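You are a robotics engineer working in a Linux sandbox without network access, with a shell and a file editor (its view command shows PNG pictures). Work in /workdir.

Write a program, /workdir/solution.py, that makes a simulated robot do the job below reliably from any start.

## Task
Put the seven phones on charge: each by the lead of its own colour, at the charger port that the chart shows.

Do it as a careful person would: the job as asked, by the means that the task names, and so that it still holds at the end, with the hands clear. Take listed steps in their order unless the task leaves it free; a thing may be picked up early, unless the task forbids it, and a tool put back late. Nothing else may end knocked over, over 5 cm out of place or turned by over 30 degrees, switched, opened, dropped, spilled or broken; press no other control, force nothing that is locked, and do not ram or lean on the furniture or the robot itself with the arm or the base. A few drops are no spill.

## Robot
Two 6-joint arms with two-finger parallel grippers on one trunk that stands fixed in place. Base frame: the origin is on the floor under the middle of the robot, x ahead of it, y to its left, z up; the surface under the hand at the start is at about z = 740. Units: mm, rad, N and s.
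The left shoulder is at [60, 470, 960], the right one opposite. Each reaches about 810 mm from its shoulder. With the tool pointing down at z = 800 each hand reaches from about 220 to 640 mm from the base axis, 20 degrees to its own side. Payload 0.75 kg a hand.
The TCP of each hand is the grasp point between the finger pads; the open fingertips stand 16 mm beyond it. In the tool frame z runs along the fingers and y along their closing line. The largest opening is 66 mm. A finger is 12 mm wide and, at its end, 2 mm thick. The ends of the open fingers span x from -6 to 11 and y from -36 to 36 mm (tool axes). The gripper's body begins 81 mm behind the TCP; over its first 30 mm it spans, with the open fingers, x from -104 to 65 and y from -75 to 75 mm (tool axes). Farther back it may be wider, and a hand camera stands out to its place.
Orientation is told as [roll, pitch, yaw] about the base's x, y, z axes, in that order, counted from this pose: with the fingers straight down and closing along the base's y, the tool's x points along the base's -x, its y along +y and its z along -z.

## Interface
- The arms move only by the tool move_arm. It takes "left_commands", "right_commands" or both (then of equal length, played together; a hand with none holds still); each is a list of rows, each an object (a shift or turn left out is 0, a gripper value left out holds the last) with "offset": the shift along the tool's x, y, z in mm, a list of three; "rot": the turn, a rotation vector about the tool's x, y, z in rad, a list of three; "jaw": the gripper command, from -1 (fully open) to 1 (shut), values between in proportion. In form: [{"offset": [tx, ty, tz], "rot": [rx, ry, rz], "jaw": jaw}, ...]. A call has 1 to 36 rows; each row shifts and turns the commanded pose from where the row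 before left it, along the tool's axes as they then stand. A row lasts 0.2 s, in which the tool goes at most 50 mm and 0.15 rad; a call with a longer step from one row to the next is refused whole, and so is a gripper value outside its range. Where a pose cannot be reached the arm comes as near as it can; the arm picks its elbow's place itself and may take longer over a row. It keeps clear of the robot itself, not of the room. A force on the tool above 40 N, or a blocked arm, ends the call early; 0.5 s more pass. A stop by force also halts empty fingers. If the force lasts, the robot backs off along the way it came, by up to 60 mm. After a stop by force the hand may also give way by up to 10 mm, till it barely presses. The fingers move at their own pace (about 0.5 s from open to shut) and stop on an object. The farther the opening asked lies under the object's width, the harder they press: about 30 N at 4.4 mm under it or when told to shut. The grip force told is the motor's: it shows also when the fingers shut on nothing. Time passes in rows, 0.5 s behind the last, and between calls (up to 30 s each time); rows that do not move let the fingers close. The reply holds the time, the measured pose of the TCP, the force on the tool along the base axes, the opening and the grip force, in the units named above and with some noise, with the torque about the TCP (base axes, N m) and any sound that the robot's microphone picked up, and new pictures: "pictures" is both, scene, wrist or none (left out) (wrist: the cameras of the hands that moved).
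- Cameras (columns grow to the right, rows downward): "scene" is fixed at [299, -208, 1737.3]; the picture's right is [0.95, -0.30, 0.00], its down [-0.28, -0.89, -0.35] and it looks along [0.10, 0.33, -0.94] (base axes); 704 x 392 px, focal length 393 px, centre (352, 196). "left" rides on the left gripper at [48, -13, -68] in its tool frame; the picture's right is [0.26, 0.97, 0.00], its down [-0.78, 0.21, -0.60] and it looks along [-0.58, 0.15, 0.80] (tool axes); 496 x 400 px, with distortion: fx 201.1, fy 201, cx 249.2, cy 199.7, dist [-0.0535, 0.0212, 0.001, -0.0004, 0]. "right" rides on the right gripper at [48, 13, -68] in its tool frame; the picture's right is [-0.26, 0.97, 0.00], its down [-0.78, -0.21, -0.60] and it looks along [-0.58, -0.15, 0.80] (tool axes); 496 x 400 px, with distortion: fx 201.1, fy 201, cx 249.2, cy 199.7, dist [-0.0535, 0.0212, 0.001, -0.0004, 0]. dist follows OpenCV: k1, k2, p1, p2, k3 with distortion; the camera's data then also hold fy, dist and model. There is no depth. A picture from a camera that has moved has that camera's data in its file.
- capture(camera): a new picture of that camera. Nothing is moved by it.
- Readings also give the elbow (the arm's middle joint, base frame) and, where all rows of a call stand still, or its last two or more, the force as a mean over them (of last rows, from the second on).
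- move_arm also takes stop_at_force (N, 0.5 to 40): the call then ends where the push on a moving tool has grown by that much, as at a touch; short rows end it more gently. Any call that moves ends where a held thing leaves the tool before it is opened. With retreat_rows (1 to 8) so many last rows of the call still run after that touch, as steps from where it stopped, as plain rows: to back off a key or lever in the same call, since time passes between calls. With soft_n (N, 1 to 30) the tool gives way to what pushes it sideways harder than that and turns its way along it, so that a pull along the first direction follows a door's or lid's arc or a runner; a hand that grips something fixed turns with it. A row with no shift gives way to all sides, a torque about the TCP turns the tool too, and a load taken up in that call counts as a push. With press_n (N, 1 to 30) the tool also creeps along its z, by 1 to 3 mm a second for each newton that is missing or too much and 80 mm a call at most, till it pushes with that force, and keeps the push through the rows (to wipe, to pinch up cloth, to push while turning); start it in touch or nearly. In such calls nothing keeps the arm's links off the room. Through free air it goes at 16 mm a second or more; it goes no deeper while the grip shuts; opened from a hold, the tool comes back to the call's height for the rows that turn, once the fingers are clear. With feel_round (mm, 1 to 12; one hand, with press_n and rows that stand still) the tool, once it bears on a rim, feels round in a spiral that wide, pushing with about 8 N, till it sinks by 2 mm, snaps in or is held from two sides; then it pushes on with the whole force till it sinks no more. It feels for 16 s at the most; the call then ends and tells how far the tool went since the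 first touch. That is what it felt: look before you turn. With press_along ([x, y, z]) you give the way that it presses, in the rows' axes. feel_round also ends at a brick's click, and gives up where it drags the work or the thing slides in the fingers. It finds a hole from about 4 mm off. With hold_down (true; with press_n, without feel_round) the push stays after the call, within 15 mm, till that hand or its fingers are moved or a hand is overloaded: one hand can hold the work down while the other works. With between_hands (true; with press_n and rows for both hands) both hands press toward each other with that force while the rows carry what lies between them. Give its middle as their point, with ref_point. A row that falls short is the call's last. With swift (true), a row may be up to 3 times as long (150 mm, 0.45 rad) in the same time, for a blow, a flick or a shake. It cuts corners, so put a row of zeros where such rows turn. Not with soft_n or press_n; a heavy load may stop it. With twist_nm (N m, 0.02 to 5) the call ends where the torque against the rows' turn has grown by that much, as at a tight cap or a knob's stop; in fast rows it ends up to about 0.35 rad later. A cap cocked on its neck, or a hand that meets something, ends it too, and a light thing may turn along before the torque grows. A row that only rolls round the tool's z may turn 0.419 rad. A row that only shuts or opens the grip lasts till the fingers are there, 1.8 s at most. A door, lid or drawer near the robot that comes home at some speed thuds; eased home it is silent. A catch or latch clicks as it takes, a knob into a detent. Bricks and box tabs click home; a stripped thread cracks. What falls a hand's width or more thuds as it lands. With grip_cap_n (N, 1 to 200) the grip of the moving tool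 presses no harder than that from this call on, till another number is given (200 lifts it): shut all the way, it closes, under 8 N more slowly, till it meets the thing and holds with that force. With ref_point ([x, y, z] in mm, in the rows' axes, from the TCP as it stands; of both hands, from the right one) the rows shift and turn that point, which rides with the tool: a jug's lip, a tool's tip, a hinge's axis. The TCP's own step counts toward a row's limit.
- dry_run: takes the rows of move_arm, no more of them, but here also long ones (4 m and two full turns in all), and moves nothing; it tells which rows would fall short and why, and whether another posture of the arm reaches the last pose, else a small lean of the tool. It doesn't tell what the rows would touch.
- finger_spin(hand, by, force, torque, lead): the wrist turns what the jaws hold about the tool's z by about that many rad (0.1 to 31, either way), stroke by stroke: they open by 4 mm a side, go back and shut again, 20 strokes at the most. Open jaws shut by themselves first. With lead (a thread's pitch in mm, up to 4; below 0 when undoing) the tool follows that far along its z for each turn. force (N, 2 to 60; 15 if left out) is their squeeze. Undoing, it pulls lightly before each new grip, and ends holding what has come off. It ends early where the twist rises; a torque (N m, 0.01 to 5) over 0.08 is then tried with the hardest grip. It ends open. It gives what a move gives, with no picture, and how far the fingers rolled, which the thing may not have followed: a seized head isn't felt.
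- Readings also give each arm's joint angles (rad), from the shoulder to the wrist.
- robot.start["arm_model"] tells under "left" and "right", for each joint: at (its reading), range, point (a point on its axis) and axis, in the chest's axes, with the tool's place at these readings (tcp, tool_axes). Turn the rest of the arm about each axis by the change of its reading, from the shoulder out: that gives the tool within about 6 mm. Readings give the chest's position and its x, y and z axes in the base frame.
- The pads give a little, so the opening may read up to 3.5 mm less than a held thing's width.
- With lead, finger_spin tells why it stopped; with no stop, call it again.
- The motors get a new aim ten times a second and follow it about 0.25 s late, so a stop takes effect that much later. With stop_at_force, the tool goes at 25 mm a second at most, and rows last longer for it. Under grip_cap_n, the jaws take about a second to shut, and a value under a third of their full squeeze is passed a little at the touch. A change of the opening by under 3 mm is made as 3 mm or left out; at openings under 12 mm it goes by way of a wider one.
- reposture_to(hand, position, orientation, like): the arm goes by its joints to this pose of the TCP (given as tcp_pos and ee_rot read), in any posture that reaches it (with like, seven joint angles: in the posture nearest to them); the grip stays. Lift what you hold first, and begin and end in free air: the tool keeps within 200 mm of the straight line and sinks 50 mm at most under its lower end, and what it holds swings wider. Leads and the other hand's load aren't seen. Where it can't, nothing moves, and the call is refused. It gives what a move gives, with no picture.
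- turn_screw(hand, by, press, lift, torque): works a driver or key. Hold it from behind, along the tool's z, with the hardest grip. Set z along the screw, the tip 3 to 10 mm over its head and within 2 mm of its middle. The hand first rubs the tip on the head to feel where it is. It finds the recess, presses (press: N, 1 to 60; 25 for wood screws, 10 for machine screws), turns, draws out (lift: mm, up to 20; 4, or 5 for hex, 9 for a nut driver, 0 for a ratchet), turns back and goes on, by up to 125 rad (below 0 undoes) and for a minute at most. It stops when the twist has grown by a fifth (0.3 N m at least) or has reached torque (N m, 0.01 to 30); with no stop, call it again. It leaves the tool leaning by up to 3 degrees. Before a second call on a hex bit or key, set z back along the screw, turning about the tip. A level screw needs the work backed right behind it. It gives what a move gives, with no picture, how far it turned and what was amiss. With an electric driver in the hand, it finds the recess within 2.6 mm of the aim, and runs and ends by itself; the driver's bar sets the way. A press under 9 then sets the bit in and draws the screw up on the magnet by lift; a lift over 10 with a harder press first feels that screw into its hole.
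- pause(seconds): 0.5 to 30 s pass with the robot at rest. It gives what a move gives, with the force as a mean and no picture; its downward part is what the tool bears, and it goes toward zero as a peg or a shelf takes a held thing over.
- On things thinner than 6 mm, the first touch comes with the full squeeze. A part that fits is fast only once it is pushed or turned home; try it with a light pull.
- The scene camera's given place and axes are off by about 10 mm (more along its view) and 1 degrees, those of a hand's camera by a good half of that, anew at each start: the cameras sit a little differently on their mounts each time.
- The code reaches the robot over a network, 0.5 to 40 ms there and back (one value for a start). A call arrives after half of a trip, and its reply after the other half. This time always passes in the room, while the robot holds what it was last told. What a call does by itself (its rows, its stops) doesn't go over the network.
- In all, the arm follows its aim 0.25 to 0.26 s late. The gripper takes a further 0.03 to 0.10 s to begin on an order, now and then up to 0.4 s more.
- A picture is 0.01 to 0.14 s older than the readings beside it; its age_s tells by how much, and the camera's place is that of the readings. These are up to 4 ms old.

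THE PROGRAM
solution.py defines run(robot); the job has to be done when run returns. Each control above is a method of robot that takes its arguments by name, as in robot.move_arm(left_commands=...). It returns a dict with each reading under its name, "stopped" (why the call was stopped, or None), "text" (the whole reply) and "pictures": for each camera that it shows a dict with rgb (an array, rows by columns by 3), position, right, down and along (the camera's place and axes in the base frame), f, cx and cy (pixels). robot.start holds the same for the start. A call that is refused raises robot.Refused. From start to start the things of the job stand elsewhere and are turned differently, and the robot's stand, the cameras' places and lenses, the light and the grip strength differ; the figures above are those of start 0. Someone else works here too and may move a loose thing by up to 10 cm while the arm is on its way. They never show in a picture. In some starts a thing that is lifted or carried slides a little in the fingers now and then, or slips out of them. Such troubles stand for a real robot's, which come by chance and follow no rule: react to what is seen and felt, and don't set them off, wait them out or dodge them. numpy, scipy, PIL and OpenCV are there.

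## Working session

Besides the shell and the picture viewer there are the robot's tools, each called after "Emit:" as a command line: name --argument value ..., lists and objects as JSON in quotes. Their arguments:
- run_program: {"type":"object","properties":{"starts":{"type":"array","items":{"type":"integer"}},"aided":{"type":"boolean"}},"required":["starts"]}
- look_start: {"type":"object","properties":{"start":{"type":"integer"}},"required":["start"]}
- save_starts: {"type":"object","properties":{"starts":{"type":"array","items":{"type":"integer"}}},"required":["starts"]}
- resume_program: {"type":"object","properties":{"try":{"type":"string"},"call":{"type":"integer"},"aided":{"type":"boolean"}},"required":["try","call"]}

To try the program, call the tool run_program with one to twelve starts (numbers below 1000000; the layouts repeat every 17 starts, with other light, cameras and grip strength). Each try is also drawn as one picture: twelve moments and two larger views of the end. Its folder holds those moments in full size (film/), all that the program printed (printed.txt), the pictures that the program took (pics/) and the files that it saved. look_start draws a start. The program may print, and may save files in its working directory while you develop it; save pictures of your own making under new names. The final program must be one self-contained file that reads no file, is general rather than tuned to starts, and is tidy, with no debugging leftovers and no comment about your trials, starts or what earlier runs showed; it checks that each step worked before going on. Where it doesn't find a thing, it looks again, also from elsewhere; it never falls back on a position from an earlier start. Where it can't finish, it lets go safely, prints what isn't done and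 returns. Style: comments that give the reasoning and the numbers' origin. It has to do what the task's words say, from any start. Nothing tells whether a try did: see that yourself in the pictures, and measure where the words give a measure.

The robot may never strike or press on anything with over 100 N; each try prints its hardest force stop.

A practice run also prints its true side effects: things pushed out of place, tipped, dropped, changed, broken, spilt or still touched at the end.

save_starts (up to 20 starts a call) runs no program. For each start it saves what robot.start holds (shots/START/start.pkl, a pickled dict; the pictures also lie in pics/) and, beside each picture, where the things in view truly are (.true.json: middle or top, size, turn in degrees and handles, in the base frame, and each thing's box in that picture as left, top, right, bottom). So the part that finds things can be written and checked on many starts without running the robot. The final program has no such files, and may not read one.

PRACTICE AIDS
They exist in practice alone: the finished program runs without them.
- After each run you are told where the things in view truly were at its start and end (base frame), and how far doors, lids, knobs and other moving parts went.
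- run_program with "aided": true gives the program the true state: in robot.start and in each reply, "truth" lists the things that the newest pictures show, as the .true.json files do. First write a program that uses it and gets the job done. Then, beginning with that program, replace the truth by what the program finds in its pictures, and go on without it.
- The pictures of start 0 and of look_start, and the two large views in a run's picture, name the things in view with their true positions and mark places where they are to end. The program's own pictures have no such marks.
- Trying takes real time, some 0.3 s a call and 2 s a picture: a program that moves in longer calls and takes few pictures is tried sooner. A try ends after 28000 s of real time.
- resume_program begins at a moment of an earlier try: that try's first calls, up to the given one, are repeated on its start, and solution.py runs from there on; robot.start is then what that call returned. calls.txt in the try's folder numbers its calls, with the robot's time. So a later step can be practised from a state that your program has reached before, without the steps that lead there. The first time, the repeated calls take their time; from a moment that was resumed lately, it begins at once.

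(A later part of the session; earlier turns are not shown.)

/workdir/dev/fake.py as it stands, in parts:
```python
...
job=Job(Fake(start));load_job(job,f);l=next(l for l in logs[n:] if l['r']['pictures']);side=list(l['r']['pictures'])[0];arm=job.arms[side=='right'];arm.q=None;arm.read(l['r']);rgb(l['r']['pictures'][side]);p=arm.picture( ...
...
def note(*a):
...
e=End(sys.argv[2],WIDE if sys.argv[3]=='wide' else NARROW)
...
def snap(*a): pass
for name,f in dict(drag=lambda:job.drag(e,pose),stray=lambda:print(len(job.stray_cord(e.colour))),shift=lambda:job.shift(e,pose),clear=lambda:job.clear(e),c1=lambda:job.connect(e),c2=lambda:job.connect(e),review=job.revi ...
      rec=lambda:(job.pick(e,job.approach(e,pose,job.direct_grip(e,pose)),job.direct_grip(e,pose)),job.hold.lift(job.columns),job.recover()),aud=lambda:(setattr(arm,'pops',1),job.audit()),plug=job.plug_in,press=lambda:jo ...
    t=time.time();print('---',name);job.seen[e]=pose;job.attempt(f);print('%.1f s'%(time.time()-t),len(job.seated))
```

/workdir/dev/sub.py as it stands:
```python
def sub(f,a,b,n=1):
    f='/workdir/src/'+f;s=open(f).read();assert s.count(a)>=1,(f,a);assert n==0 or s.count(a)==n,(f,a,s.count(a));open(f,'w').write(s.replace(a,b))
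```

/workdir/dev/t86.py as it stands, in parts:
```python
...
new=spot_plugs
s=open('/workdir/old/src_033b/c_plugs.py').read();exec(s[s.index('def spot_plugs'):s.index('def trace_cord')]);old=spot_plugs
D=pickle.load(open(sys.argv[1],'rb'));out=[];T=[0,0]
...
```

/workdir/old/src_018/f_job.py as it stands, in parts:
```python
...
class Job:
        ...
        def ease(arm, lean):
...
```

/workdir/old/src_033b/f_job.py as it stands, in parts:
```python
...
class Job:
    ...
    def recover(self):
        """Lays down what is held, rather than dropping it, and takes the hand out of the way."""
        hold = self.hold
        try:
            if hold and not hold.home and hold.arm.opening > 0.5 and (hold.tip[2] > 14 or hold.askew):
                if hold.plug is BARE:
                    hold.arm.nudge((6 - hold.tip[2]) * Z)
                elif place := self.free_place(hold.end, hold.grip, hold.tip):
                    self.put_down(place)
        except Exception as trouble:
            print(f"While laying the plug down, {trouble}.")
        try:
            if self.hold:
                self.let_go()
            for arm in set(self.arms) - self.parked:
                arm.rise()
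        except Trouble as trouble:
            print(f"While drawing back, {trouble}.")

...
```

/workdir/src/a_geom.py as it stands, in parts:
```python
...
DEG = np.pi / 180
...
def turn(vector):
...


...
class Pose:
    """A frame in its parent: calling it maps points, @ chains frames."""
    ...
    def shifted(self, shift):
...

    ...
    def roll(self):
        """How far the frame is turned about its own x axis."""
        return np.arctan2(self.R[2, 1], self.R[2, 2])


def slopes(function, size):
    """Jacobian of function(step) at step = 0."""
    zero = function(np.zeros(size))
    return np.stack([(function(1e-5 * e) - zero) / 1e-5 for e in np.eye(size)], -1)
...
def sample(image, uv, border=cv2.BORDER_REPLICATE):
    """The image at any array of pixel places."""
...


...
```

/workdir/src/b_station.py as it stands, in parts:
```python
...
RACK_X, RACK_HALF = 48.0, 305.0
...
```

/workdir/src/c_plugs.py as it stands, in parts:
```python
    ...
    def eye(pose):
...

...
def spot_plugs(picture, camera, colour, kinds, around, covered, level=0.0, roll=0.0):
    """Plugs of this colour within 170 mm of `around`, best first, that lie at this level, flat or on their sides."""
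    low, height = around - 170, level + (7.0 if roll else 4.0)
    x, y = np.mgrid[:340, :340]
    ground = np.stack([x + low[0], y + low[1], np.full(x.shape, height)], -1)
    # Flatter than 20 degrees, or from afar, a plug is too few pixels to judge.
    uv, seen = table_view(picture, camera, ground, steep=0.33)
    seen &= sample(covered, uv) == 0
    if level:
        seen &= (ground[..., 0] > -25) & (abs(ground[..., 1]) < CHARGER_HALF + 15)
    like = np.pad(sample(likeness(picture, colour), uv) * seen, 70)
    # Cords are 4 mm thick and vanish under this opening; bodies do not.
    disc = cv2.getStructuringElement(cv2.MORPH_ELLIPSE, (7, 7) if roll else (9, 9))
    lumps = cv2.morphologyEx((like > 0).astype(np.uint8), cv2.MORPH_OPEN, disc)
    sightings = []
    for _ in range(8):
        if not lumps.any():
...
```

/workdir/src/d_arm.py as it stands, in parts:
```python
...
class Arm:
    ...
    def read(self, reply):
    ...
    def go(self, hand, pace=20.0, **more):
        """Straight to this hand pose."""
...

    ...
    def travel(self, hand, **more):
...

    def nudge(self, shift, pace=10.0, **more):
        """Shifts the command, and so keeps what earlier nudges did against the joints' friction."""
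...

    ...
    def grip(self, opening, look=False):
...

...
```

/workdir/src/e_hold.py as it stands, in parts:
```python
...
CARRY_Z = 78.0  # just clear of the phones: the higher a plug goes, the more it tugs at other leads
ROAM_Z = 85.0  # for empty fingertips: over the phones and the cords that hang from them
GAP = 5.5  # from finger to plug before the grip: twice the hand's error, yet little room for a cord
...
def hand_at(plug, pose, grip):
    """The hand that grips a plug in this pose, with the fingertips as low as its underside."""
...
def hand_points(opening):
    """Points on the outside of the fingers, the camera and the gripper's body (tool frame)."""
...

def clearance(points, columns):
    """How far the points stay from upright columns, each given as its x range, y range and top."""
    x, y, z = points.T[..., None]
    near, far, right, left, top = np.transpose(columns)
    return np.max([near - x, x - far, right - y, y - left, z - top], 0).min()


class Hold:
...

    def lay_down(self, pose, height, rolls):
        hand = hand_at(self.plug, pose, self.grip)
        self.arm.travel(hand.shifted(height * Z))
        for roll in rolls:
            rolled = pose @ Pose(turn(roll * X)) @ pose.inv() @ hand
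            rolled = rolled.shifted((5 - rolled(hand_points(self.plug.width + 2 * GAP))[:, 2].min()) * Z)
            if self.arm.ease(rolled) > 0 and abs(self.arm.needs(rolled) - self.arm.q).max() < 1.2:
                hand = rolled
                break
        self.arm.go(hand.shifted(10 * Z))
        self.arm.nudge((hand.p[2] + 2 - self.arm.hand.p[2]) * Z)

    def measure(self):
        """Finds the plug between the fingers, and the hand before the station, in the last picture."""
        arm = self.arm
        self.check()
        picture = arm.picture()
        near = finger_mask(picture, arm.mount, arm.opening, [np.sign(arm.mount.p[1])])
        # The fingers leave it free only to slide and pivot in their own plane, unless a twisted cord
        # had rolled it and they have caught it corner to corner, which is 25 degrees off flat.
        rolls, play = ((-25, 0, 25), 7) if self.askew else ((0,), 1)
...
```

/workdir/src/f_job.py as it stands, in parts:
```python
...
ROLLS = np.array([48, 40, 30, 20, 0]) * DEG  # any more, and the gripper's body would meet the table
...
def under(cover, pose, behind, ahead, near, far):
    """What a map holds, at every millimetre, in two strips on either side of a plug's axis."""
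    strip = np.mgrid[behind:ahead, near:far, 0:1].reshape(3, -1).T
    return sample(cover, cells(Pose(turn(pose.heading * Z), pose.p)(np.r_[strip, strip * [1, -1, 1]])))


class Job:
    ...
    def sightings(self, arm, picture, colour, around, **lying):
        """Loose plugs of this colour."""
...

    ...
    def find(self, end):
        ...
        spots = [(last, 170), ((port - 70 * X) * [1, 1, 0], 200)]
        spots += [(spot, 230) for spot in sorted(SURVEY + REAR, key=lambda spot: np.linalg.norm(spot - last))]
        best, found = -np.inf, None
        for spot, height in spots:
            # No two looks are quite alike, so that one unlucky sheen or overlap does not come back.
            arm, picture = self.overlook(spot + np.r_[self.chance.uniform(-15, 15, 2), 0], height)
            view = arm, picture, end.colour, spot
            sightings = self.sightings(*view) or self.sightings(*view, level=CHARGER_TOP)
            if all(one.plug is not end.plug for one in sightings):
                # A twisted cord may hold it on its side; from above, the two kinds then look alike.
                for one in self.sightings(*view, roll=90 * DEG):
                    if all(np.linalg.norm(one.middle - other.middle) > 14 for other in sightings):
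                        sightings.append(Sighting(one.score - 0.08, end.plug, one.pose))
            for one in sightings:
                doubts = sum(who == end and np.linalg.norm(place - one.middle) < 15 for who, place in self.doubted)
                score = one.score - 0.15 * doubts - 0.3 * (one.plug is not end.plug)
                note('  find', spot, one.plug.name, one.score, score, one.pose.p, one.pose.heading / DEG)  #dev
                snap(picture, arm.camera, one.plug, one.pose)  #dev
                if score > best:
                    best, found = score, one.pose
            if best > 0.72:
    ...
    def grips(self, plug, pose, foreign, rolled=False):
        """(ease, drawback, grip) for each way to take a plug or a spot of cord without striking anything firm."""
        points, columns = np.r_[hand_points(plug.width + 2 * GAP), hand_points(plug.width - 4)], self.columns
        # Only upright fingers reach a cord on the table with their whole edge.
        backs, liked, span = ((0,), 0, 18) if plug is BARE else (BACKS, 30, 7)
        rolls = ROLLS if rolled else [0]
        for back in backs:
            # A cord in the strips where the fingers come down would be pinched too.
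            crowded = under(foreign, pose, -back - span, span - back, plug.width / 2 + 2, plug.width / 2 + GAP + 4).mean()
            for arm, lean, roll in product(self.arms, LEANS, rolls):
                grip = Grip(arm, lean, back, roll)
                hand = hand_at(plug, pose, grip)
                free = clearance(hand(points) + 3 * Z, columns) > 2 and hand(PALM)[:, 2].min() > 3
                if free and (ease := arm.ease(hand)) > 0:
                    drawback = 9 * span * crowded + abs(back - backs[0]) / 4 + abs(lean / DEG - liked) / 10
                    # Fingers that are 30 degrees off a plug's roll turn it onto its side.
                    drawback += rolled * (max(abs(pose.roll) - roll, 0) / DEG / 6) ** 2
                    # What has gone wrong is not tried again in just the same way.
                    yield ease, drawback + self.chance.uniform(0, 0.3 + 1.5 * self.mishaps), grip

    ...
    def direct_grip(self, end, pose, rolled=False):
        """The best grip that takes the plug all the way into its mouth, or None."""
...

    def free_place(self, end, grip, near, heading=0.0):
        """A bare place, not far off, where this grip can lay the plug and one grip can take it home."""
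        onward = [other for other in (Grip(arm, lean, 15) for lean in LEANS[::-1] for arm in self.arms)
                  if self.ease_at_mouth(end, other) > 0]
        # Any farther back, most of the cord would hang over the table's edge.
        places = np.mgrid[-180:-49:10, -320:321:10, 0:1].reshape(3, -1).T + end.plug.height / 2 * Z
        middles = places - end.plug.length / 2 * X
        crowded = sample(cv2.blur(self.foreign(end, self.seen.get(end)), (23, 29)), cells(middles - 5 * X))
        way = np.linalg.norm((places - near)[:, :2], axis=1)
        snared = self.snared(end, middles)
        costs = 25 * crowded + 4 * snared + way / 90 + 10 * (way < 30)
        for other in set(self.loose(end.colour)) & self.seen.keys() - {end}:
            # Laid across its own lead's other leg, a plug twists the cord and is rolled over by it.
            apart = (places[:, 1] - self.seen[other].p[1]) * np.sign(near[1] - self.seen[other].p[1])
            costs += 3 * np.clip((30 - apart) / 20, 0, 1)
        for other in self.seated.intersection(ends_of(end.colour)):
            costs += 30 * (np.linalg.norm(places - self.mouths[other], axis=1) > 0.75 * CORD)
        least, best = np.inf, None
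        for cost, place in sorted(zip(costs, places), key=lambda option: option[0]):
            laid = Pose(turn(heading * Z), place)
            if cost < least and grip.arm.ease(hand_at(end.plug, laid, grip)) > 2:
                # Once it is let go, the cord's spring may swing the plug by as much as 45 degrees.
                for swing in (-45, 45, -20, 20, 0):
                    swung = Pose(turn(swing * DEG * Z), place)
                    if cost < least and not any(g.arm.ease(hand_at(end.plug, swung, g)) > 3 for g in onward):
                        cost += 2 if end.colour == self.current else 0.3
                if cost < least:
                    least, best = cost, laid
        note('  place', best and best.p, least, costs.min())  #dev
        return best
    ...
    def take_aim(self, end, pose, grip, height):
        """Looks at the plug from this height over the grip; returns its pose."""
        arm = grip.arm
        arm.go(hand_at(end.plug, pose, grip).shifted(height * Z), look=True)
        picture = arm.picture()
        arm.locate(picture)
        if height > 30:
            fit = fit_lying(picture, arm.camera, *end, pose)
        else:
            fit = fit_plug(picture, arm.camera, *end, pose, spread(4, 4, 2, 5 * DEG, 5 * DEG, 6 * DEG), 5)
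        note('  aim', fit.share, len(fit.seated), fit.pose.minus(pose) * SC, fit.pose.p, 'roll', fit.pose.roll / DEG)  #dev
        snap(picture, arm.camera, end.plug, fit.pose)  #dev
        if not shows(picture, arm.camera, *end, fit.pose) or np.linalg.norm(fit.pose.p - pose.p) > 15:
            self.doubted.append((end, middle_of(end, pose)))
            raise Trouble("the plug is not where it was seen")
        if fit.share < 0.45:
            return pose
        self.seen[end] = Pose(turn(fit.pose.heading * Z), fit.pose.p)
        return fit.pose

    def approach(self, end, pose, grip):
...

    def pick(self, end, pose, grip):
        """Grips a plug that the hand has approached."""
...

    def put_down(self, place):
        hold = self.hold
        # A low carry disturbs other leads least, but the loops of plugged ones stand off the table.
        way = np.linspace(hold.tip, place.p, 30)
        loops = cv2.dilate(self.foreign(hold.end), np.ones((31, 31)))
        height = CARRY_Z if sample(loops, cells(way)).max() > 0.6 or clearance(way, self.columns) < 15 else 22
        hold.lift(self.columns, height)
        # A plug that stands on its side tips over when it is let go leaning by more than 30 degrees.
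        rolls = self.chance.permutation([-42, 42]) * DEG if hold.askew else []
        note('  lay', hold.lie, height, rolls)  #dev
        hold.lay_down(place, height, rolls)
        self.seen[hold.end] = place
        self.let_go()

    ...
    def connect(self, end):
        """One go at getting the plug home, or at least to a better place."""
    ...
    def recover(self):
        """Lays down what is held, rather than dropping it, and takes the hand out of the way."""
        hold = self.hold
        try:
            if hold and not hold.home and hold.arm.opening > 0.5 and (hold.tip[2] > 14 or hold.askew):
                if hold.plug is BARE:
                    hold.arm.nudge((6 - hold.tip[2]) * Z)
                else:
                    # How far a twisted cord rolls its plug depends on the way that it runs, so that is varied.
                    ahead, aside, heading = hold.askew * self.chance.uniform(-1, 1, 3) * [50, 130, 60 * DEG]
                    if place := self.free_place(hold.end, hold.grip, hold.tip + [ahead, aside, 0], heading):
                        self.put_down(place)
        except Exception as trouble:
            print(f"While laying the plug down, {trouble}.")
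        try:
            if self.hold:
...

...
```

View /workdir/v/b.png

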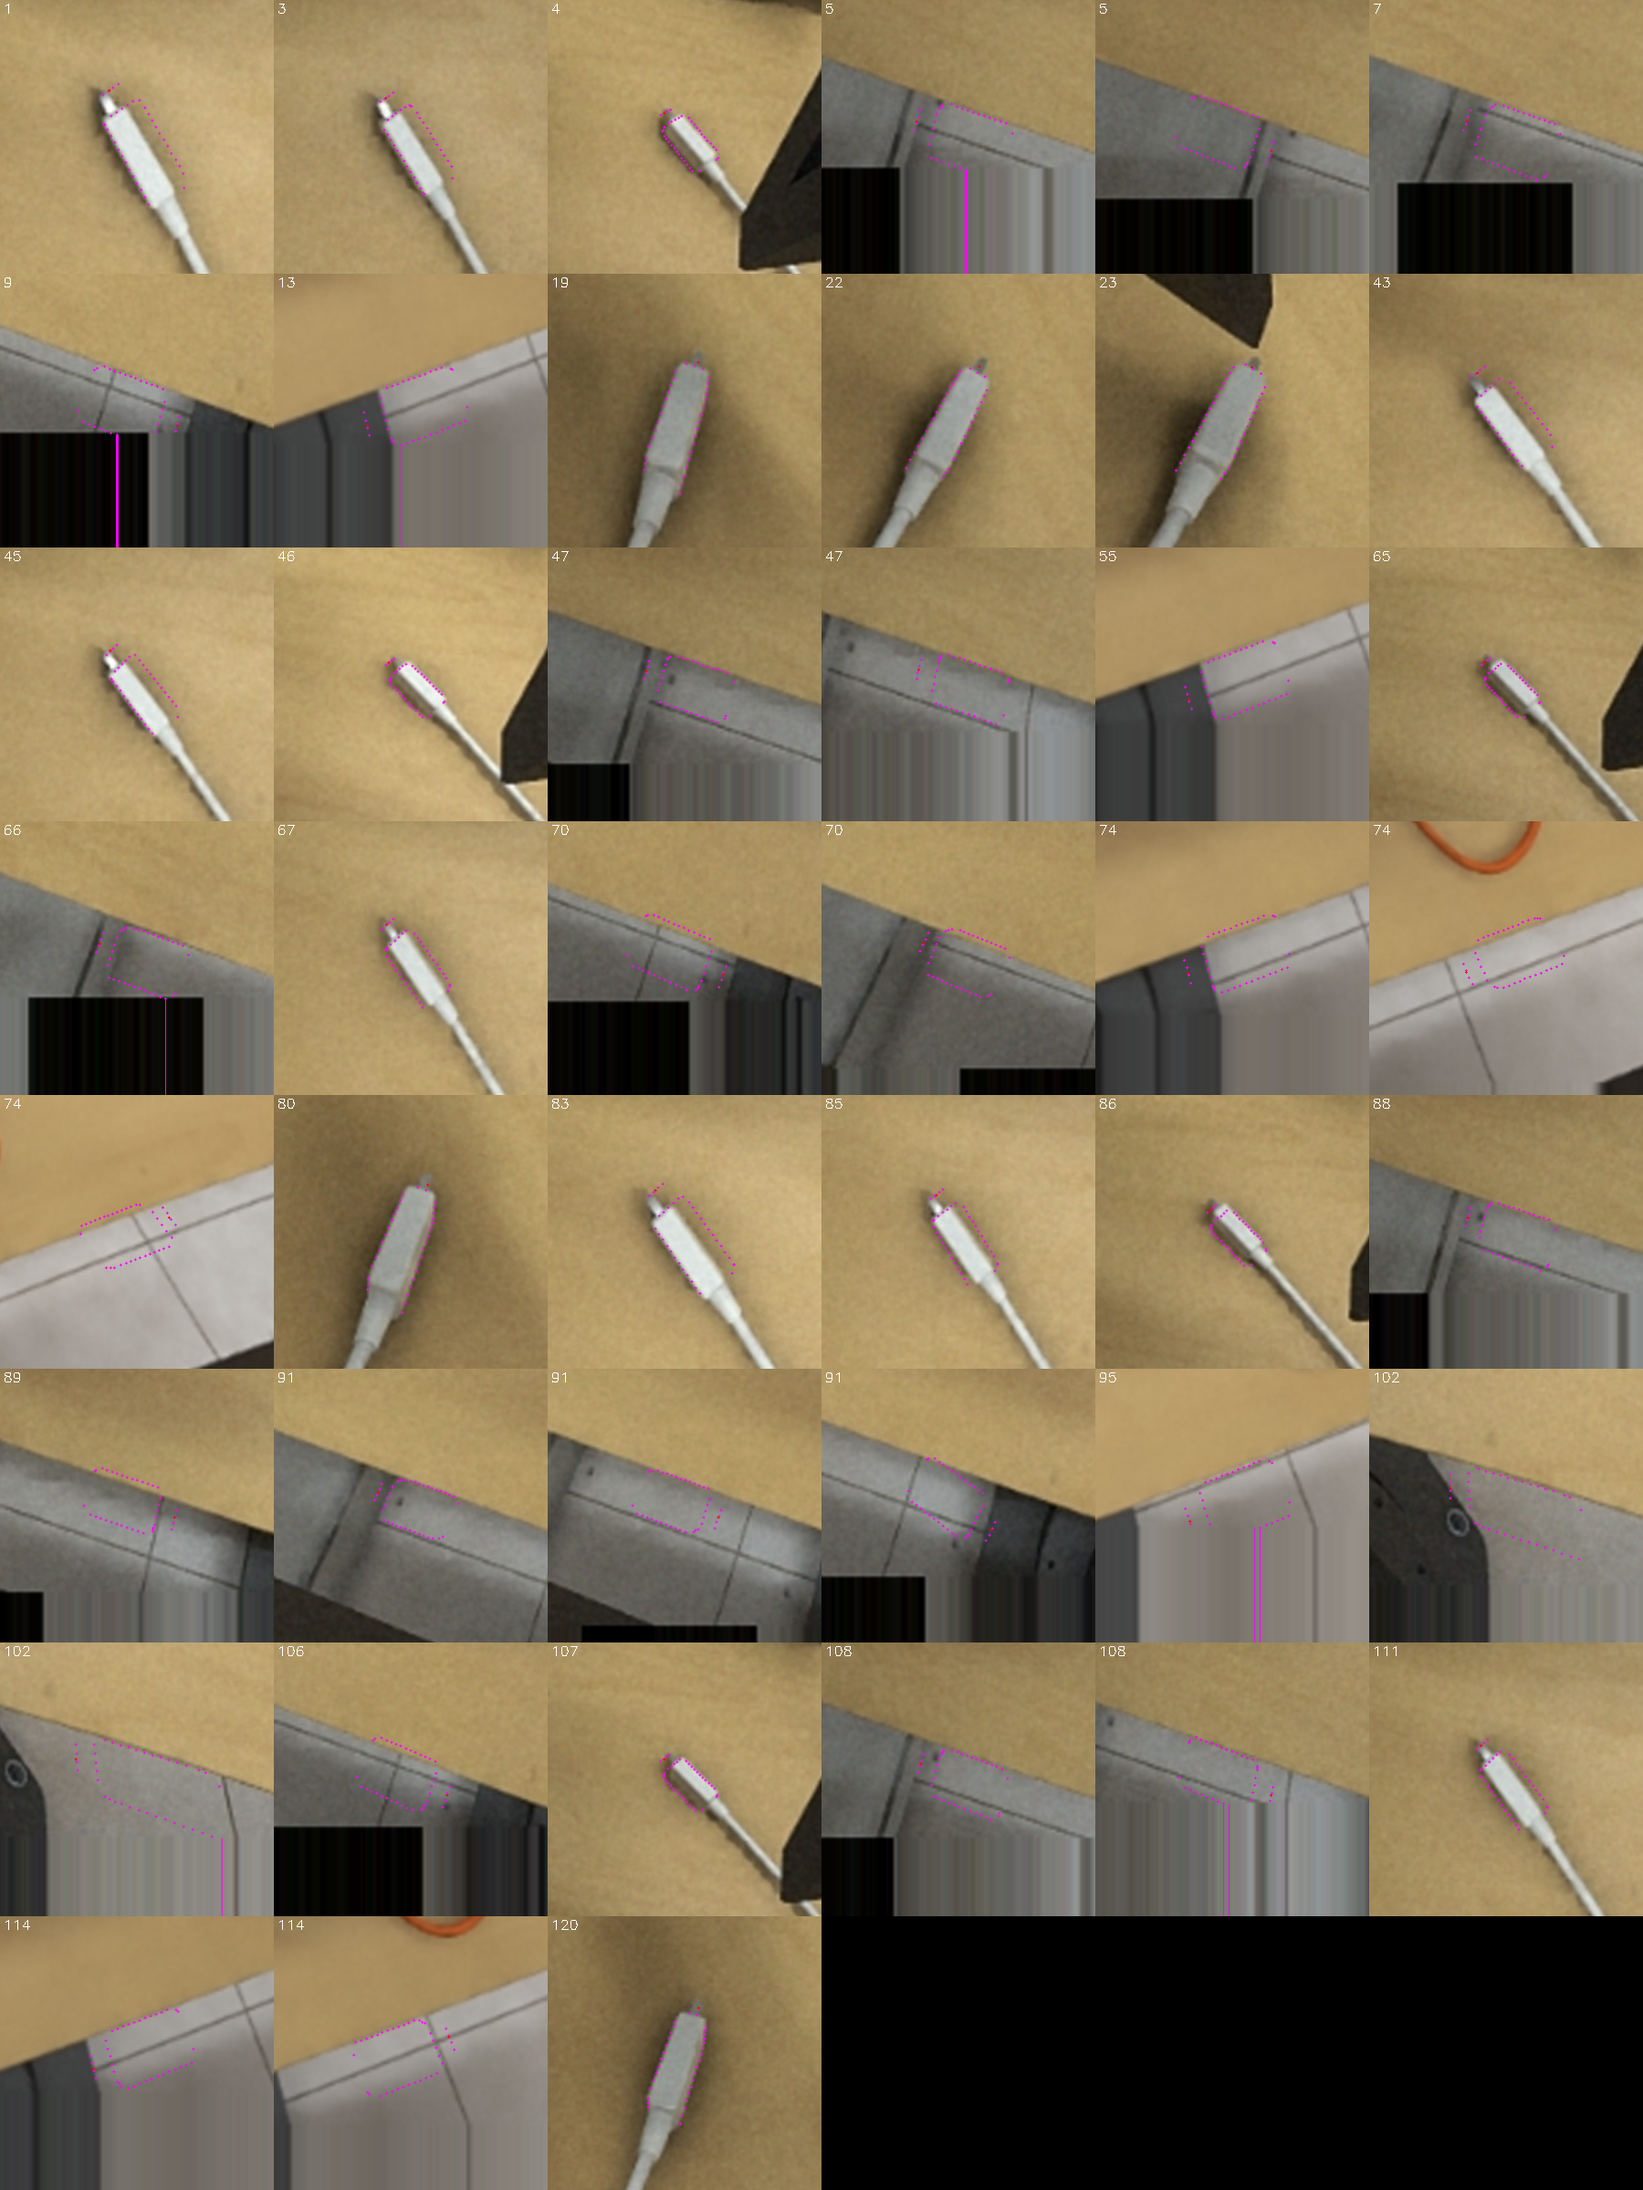

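View /workdir/v/a.png

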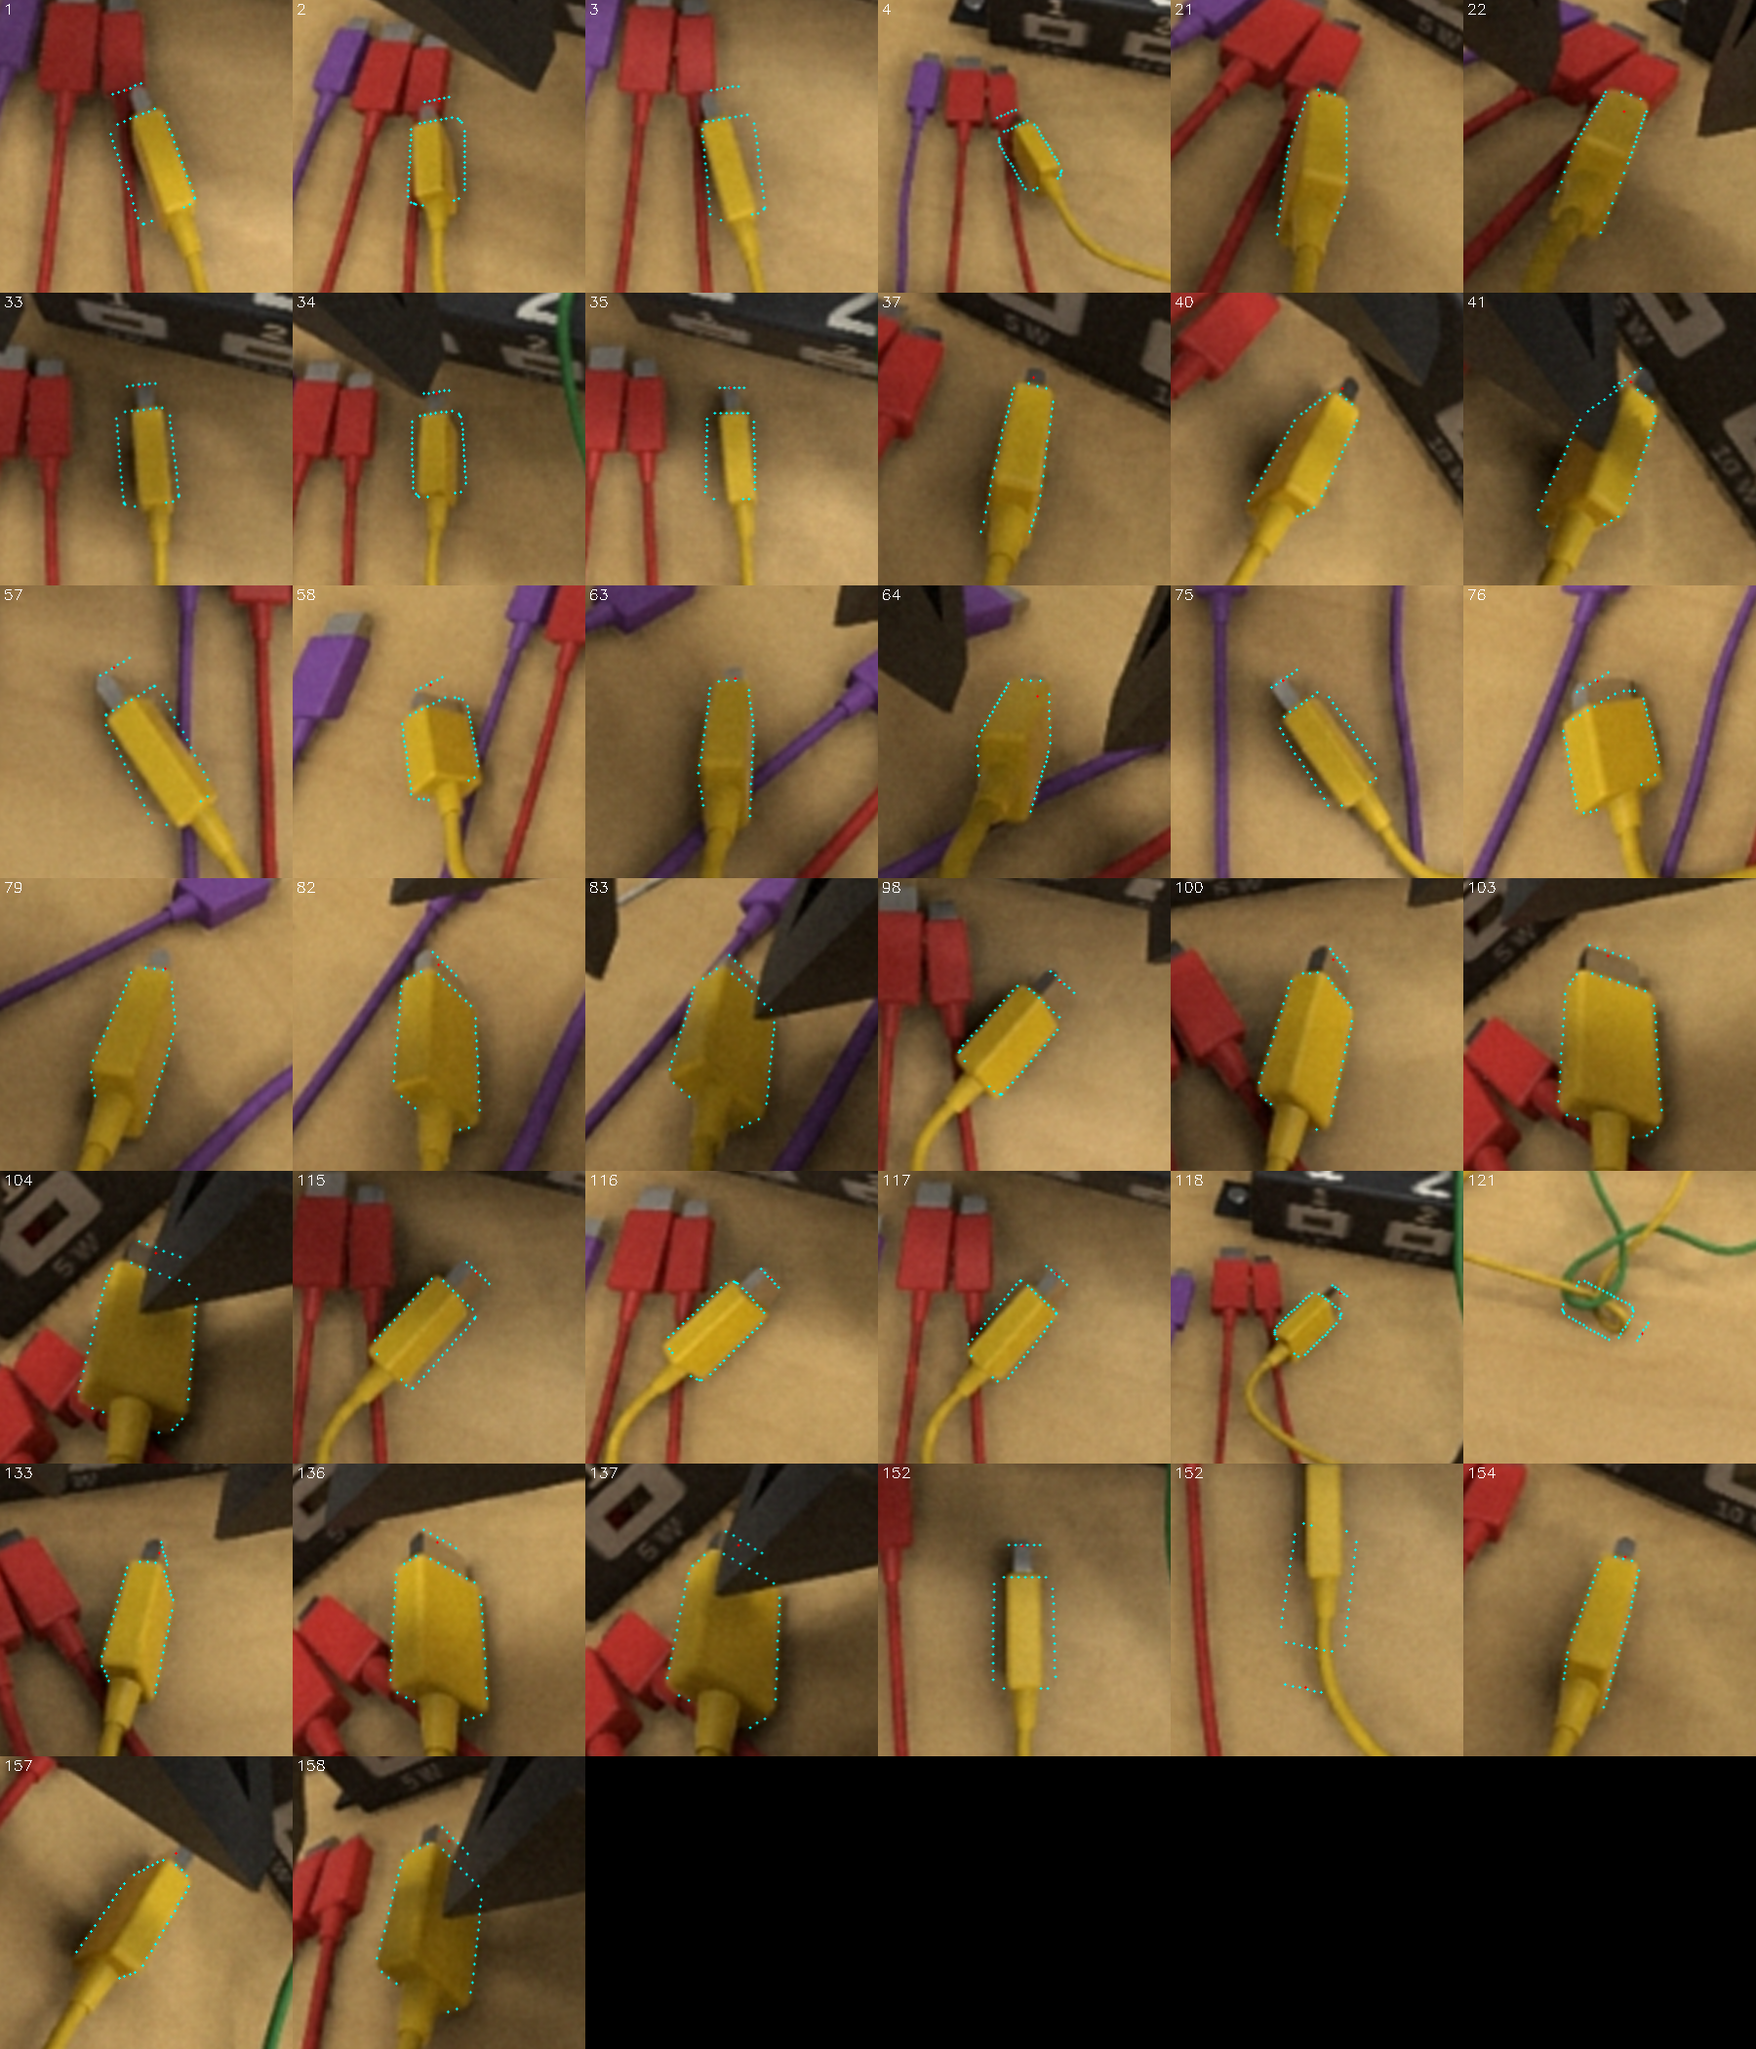

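```bash
cd /workdir; cat > /tmp/p.py <<'EOF'
exec(open('dev/sub.py').read())
f='c_plugs.py'
sub(f,'''    seen &= sample(covered, uv) == 0
    if level:''','''    seen &= (sample(covered, uv) == 0) & (ground[..., 0] > TABLE_EDGE)
    if level:''')
f='e_hold.py'
sub(f,'''def clearance(points, columns):''','''def hand_over(plug, place, grip):
    """The hand that lets a plug go at this place; rolled, it comes near the table with its body too."""
    hand = hand_at(plug, place, grip)
    return hand.shifted((2 + 4 * abs(place.roll) - hand(hand_points(plug.width + 2 * GAP))[:, 2].min()) * Z)


def clearance(points, columns):''')
s=open('src/'+f).read();a=s.index('    def lay_down');b=s.index('    def measure')
s=s[:a]+'''    def lay_down(self, place, height):
        hand = hand_over(self.plug, place, self.grip)
        self.arm.travel(hand.shifted(height * Z))
        self.arm.go(hand.shifted(8 * Z))
        self.arm.nudge((hand.p[2] - self.arm.hand.p[2]) * Z)

'''+s[b:]
open('src/'+f,'w').write(s)
f='f_job.py'
sub(f,'''            if all(one.plug is not end.plug for one in sightings):
                # A twisted cord may hold it on its side; from above, the two kinds then look alike.
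                for one in self.sightings(*view, roll=90 * DEG):
                    if all(np.linalg.norm(one.middle - other.middle) > 14 for other in sightings):
''','''            sure = [one for one in sightings if one.score > 0.72]
            if all(one.plug is not end.plug for one in sure):
                # It may stand on its side; from above, the two kinds then look alike.
                for one in self.sightings(*view, roll=90 * DEG):
                    if all(np.linalg.norm(one.middle - other.middle) > 14 for other in sure):
''')
sub(f,'''        rolls = ROLLS if rolled else [0]
''','''        # Fingers that are 25 degrees off a plug's roll turn it onto its side.
        rolls = ROLLS[abs(pose.roll) - ROLLS < 20 * DEG] if rolled else [0]
''')
sub(f,'''                if free and (ease := arm.ease(hand)) > 0:
''','''                if free and (ease := arm.ease(hand)) > 0 and (not roll or arm.ease(hand.shifted(ROAM_Z * Z)) > 0):
''')
sub(f,'''                    # Fingers that are 30 degrees off a plug's roll turn it onto its side.
''','')
sub(f,'''near, heading=0.0):''','''near, turned=np.eye(3)):''')
sub(f,'''        least, best = np.inf, None
        for cost, place in sorted(zip(costs, places), key=lambda option: option[0]):
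            laid = Pose(turn(heading * Z), place)
            if cost < least and grip.arm.ease(hand_at(end.plug, laid, grip)) > 2:
''','''        least, best, points = np.inf, None, hand_points(end.plug.width + 2 * GAP)
        for cost, place in sorted(zip(costs, places), key=lambda option: option[0]):
            if cost >= least:
                break
            laid = Pose(turned, place)
            hand = hand_over(end.plug, laid, grip)
            if (clearance(hand(points), self.columns) > 2 and grip.arm.ease(hand) > 2
                    and grip.arm.ease(hand.shifted(CARRY_Z * Z)) > 0):
''')
sub(f,'''    def put_down(self, place):
        hold = self.hold
''','''    def tipping_place(self, near):
        """A plug that stands on its side falls flat if it is let go leaning by more than 30 degrees."""
        hold = self.hold
        hold.grip = hold.grip._replace(roll=42 * DEG)
        for roll in np.tile(self.chance.permutation([-1, 1]), 2) * hold.grip.roll:
            # How far a twisted cord rolls it back depends on the way that the cord runs, so that is varied.
            ahead, aside, heading = self.mishaps * self.chance.uniform(-1, 1, 3) * [15, 40, 20 * DEG]
            turned = turn(heading * Z) @ turn(roll * X)
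            if place := self.free_place(hold.end, hold.grip, near + [ahead, aside, 0], turned):
                return place
        return None

    def put_down(self, place):
        hold = self.hold
        if hold.askew:
            place = self.tipping_place(place.p) or place
''')
sub(f,'''        # A plug that stands on its side tips over when it is let go leaning by more than 30 degrees.
        rolls = self.chance.permutation([-42, 42]) * DEG if hold.askew else []
        note('  lay', hold.lie, height, rolls)  #dev
        hold.lay_down(place, height, rolls)
        self.seen[hold.end] = place
''','''        note('  lay', hold.lie, height, place.p, place.heading / DEG, place.roll / DEG)  #dev
        hold.lay_down(place, height)
        self.seen[hold.end] = place.level
''')
sub(f,'''                else:
                    # How far a twisted cord rolls its plug depends on the way that it runs, so that is varied.
                    ahead, aside, heading = hold.askew * self.chance.uniform(-1, 1, 3) * [50, 130, 60 * DEG]
                    if place := self.free_place(hold.end, hold.grip, hold.tip + [ahead, aside, 0], heading):
                        self.put_down(place)
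''','''                elif place := self.free_place(hold.end, hold.grip, hold.tip):
                    self.put_down(place)
''')
sub(f,'''Pose(turn(fit.pose.heading * Z), fit.pose.p)''','''fit.pose.level''')
sub(f,'''Pose(turn(pose.heading * Z), pose.p)''','''pose.level''',2)
sub('a_geom.py','''        return np.arctan2(self.R[2, 1], self.R[2, 2])
''','''        return np.arctan2(self.R[2, 1], self.R[2, 2])

    @property
    def level(self):
        return Pose(turn(self.heading * Z), self.p)
''')
EOF
python /tmp/p.py; grep -n "TABLE_Z\b" src/b_station.py; sed -n 1,40p src/b_station.py
```

```text
8:TABLE_Z = 740.0  # in the base frame, as the robot's description gives it
131:    uv = picture.pixels(camera.inv()(np.stack([x, y, np.full_like(x, TABLE_Z + CHARGER_TOP)], -1)))
157:        guess = Pose(camera.R, middles[pair[0]] + ray * (camera.p[2] - TABLE_Z - CHARGER_TOP) / min(ray[2], -0.1))


# ---------------------------------------------------------------- the charging station
# Its frame is the program's world: the origin is on the table under the middle port, x runs
# into the ports and y along them to the left. The sizes (mm) are the station's own, measured
# by triangulation from hand-camera pictures; where it stands is found anew each time.

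TABLE_Z = 740.0  # in the base frame, as the robot's description gives it
PORT_PITCH, PORT_Z = 46.0, 20.16
CHARGER_TOP, CHARGER_DEPTH, CHARGER_HALF = 42.2, 42.0, 168.0
PHONE_PITCH, PHONE_X, SOCKET_Z, PHONE_TOP = 84.0, 49.6, 55.83, 61.3
RACK_X, RACK_HALF = 48.0, 305.0

# Outlines of the numerals on the charger's top (mm to the right, mm behind its face).
# The chart is set in the same type.
DIGITS = {
    1: "-1.5,26.1 -7.2,22.3 -6.9,19.1 -1.9,22 -1.6,7.4 -7,7.3 -6.8,4.1 7.4,4.1 7.3,7.2 2.8,7.3 2.3,8.3 "
       "2.5,25.8",
    2: "-3.8,25.7 -6.7,23.3 -7.8,19.8 -3.8,19.5 -2.2,22.1 0,22.5 2.2,21.3 2.1,18.2 -7.2,9.2 -8.1,4.4 6.8,4.3 "
       "6.8,7.8 -3.6,7.9 5.6,15.8 6.9,20 5.7,24 1.6,26.2",
    3: "-1.3,26.4 -5.9,24.5 -8.1,20.3 -4.1,19.8 -1.6,22.6 2,21.9 2.2,17.9 -2.7,16.7 -2.6,13.9 2.7,12.8 "
       "2.7,8.3 -1.6,7.3 -4.3,10.5 -8.1,10.2 -7.2,7.1 -4.5,4.8 0.5,4 5.4,5.5 7.3,9.6 6.4,13.3 3.5,15.4 "
       "6.6,18.4 6.5,22.6 3.9,25.4",
    4: "0.6,26.1 -8.5,11.9 -8.4,8.7 1.2,8.6 1.3,4.2 5.2,4.2 5.4,8.4 8.1,8.7 8.1,11.6 5.3,12 5.5,26 / "
       "1.2,21.3 1.3,11.8 -5.2,11.7",
    5: "-6.6,26.1 -7.3,13.8 -3.7,13.7 -1.3,15.2 1.2,15.1 3.1,13.2 3.1,9.8 1.2,7.6 -2.2,7.7 -4.2,10.1 "
       "-8.1,9.7 -6.4,6.1 -2.3,4.1 3.6,4.7 7.2,8.6 7.1,15 3.2,18.8 -3,18.2 -2.8,22 -2,22.6 6.1,22.7 6.3,25.5 "
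       "5.3,26.1",
    6: "1.1,26.3 -3,25.5 -5.8,23.1 -7.5,19.1 -7.7,12.1 -5.9,7 -2.5,4.4 2.1,4.3 5.8,6.5 7.2,10.5 6.6,15 "
       "4,17.7 0.3,18.3 -3.6,16.6 -3,20.2 -1.3,22.4 1.1,22.4 3.2,20.5 6.7,21.2 4.9,24.8 / -0.8,14.9 1.9,14.3 "
       "3,11.8 2.5,8.6 0.2,7.3 -2.1,8 -3.3,10.3 -3.1,13.5",
    7: "7,26.2 -6.5,26.3 -7.8,25.5 -7.7,22.4 2.7,22.3 -3.1,12.1 -4.7,4.3 -0.4,4.3 1.3,12.5 7.2,22.9",
}
DIGITS = {n: [np.array([p.split(",") for p in loop.split()], float) for loop in text.split("/")]
          for n, text in DIGITS.items()}
DIGIT_MIDDLE = 15.2


def port_place(number):
    return np.array([0, PORT_PITCH * (4 - number), PORT_Z])
```

```bash
cd /workdir; grep " find " runs/036_start125/notes.txt | cut -c1-120 | head -40; grep -n "TABLE = \|-290\|-300" src/*.py
```

```text
#1   find [-40.52 330.06   0.  ] narrow 0.64 0.64 [-36.53 312.87   3.61] 45.94
#3   find [-50. 330.   0.] narrow 0.65 0.65 [-36.07 312.35   3.76] 46.34
#4   find [-180.  330.    0.] narrow 0.69 0.69 [-37.52 314.94   6.74] 44.99
#5   find [-245.  380.    0.] narrow 0.63 0.63 [-310.84  425.07    3.88] 90.73
#5   find [-245.  380.    0.] narrow 0.57 0.57 [-310.27  437.82    4.  ] -90.92
#7   find [-245.  220.    0.] narrow 0.58 0.58 [-310.82  284.83    3.91] 90.02
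#9   find [-245.    0.    0.] narrow 0.68 0.68 [-311.03   46.52    4.18] -90.53
#13   find [-245. -220.    0.] narrow 0.64 0.64 [-310.53 -241.29    3.79] 90.18
#43   find [-59.28 311.26   0.  ] narrow 0.62 0.62 [-45.82 319.54   4.11] 53.35
#45   find [-50. 330.   0.] narrow 0.65 0.65 [-46.64 317.74   3.97] 53.37
#46   find [-180.  330.    0.] narrow 0.59 0.59 [-48.27 321.42   4.06] 53.35
#47   find [-245.  380.    0.] narrow 0.70 0.70 [-310.62  415.56    4.36] 90.42
#47   find [-245.  380.    0.] narrow 0.68 0.68 [-310.43  379.73    4.  ] 90.53
#55   find [-245. -220.    0.] narrow 0.64 0.64 [-310.77 -242.64    3.93] 90.70
#65   find [-180.  330.    0.] narrow 0.61 0.61 [-49.07 320.11   3.91] 52.87
#66   find [-245.  220.    0.] narrow 0.57 0.57 [-311.16  307.8     4.34] 90.65
#67   find [-50. 330.   0.] narrow 0.68 0.68 [-48.46 320.44   3.98] 53.63
#70   find [-245.    0.    0.] narrow 0.55 0.55 [-308.09   32.75    6.91] -93.15
#70   find [-245.    0.    0.] narrow 0.47 0.47 [-307.61  117.21    7.06] 89.11
#74   find [-245. -220.    0.] narrow 0.64 0.64 [-307.82 -239.8     6.84] 91.36
#74   find [-245. -220.    0.] narrow 0.57 0.57 [-307.39 -304.55    7.2 ] 91.42
#74   find [-245. -220.    0.] narrow 0.48 0.48 [-306.64 -391.63    7.41] -88.69
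#83   find [-55.3  309.82   0.  ] narrow 0.63 0.63 [-46.22 319.45   4.1 ] 52.84
#85   find [-50. 330.   0.] narrow 0.62 0.62 [-47.26 319.3    4.06] 48.46
#86   find [-180.  330.    0.] narrow 0.59 0.59 [-50.37 319.     3.93] 53.60
#88   find [-245.  380.    0.] narrow 0.69 0.69 [-309.8   420.4     3.65] 90.65
#89   find [-245.  220.    0.] narrow 0.48 0.48 [-307.9   220.02    6.83] -90.51
#91   find [-245.    0.    0.] narrow 0.71 0.71 [-310.75  142.23    4.4 ] 90.87
#91   find [-245.    0.    0.] narrow 0.60 0.60 [-310.39   90.26    4.26] -89.95
#91   find [-245.    0.    0.] narrow 0.58 0.58 [-315.05   46.71    4.11] -103.26
#95   find [-245. -220.    0.] narrow 0.61 0.61 [-310.69 -267.39    4.13] 90.67
#102   find [-310.56  129.49    0.  ] narrow 0.57 0.57 [-311.66   30.15    4.06] 90.47
#102   find [-310.56  129.49    0.  ] narrow 0.55 0.55 [-311.45   12.22    4.11] 90.36
#106   find [-245.    0.    0.] narrow 0.53 0.53 [-308.44   57.2     7.04] -92.88
#107   find [-180.  330.    0.] narrow 0.67 0.67 [-47.69 321.71   3.8 ] 52.87
#108   find [-245.  380.    0.] narrow 0.61 0.61 [-310.49  412.48    4.13] 89.20
#108   find [-245.  380.    0.] narrow 0.58 0.58 [-310.97  359.43    3.94] -92.23
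#111   find [-50. 330.   0.] narrow 0.61 0.61 [-48.26 319.94   4.17] 53.13
#114   find [-245. -220.    0.] narrow 0.59 0.59 [-310.07 -256.36    3.89] 90.22
#114   find [-245. -220.    0.] narrow 0.55 0.55 [-309.93 -301.78    4.01] -89.89
src/b_station.py:130:    x, y = np.meshgrid(np.arange(700, 320, -1.0), np.arange(450, -300, -1.0), indexing="ij")
src/f_job.py:13:TABLE = np.moveaxis(np.mgrid[-300:80:2, -500:500:2, 3:4][..., 0], 0, -1).astype(float)  # cells of the map
src/f_job.py:663:        ground = 30.0 * ((x < -290) | (x > -15) | (y < -410) | (y > 450))
```

```bash
cd /workdir; cat > /tmp/p.py <<'EOF'
exec(open('dev/sub.py').read())
sub('b_station.py','''RACK_X, RACK_HALF = 48.0, 305.0
''','''RACK_X, RACK_HALF = 48.0, 305.0
TABLE_EDGE = -290.0  # the table ends just behind this, toward the robot
''')
sub('f_job.py','(x < -290)','(x < TABLE_EDGE)')
s=open('dev/fake.py').read()
s=s.replace("c2=lambda:job.connect(e),","").replace("aud=lambda","tip=lambda:(job.pick(e,job.approach(e,pose,job.direct_grip(e,pose)),job.direct_grip(e,pose)),setattr(job.hold.arm,'opening',e.plug.height-1),setattr(job,'mishaps',2),job.recover()),aud=lambda")
open('dev/fake.py','w').write(s)
EOF
python /tmp/p.py; timeout 550 python dev/fake.py 033_125:218 white narrow 2>&1 | cut -c1-150| tail -70;  timeout 250 python dev/fake2.py 033_125:32 yellow 2>&1 | cut -c1-150 | tail -8
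```

```text
  shut 12.10 0.10 [ 0.12 -0.16  0.69 -0.06 -0.   -0.09]
  place [-60. 280.   4.] 0.59 0.45
  lay flat 22 [-60. 280.   4.] 0.00 0.00
1.0 s 0
--- tip
  grip (14 0.02 left 30.00 15 0.00)
  grip (14 0.14 left 30.00 15 0.00)
  shut 12.10 0.10 [ 0.07 -0.25  0.71 -0.1  -0.04 -0.09]
  place [-60. 280.   4.] 0.58 0.44
  place [-50. 320.   4.] 0.48 0.48
  lay on its side 22 [-50. 320.   4.] -24.06 -42.00
1.1 s 0
--- aud
0.0 s 0
--- plug
===== white wide 9.13
  hemmed 0 0
  grip (14 1.04 left 20.00 15 0.00)
  shut 12.10 0.10 [ 0.   -0.47  0.66 -2.17 -1.67 -1.06]
TROUBLE the fingers shut on something else than the plug alone
The wide white plug: the fingers shut on something else than the plug alone.
===== white wide 10.27
  hemmed 0 0
  grip (14 2.57 left 20.00 12 0.00)
  shut 12.10 0.10 [ 0.04 -0.52  0.65 -2.16 -1.7  -1.11]
TROUBLE the fingers shut on something else than the plug alone
The wide white plug: the fingers shut on something else than the plug alone.
===== white wide 13.21
  hemmed 0 0
  grip (14 2.63 left 20.00 18 0.00)
  shut 12.10 0.10 [ 0.04 -0.41  0.67 -2.2  -1.66 -1.06]
TROUBLE the fingers shut on something else than the plug alone
The wide white plug: the fingers shut on something else than the plug alone.
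===== white wide 15.66
  hemmed 0 0
  grip (14 1.80 left 25.00 15 0.00)
  shut 12.10 0.10 [-0.1  -0.5   0.66 -2.42 -1.14 -1.26]
TROUBLE the fingers shut on something else than the plug alone
The wide white plug: the fingers shut on something else than the plug alone.
===== white wide 18.11
  hemmed 0 0
  grip (14 1.12 left 40.00 15 0.00)
  shut 12.10 0.10 [-0.15 -0.34  0.62 -2.63  0.37 -1.32]
TROUBLE the fingers shut on something else than the plug alone
The wide white plug: the fingers shut on something else than the plug alone.
11.3 s 0
--- press
TROUBLE BUG Traceback (most recent call last):
  File "<string>", line 2209, in attempt
  File "/workdir/dev/fake.py", line 28, in <lambda>
    rec=lambda:(job.pick(e,job.approach(e,pose,job.direct_grip(e,pose)),job.direct_grip(e,pose)),job.hold.lift(job.columns),job.recover()),tip=lambda:
                                                                                                                                                      
  File "<string>", line 1835, in press_home
  File "<string>", line 1815, in grip_seated
KeyError: End(colour='white', plug=Plug(name='narrow', length=25.5, width=12.7, height=8.0, tongue=6.5, tip_width=8.3, tip_height=0.7))

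End(colour='white', plug=Plug(name='narrow', length=25.5, width=12.7, height=8.0, tongue=6.5, tip_width=8.3, tip_height=0.7)).
0.0 s 0
--- out
TROUBLE BUG Traceback (most recent call last):
  File "<string>", line 2209, in attempt
  File "/workdir/dev/fake.py", line 28, in <lambda>
    rec=lambda:(job.pick(e,job.approach(e,pose,job.direct_grip(e,pose)),job.direct_grip(e,pose)),job.hold.lift(job.columns),job.recover()),tip=lambda:
                                                                                                                                                      
  File "<string>", line 2023, in draw_out
  File "<string>", line 1815, in grip_seated
KeyError: End(colour='white', plug=Plug(name='narrow', length=25.5, width=12.7, height=8.0, tongue=6.5, tip_width=8.3, tip_height=0.7))

End(colour='white', plug=Plug(name='narrow', length=25.5, width=12.7, height=8.0, tongue=6.5, tip_width=8.3, tip_height=0.7)).
0.0 s 0
  laying left 320 [-250.  300.    0.] -60.00 1.07
  cord -9 0.47
  down 11 [-0.17 -0.11 11.02 -0.06  0.02 -0.04] [ 5.1 -3.3 -1.2]
  down 7.50 [-0.19 -0.15  7.51 -0.08  0.05 -0.07] [ 5.1 -3.3 -1.2]
  down 4 [-0.21 -0.19  4.   -0.1   0.08 -0.09] [ 5.1 -3.3 -1.2]
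  down 0.70 [-0.22 -0.21  0.68 -0.13  0.1  -0.11] [ 5.1 -3.3 -1.2]
  shut 2 0.10 [-0.22 -0.21  0.68 -0.13  0.1  -0.11]
True 3.1344172954559326
```

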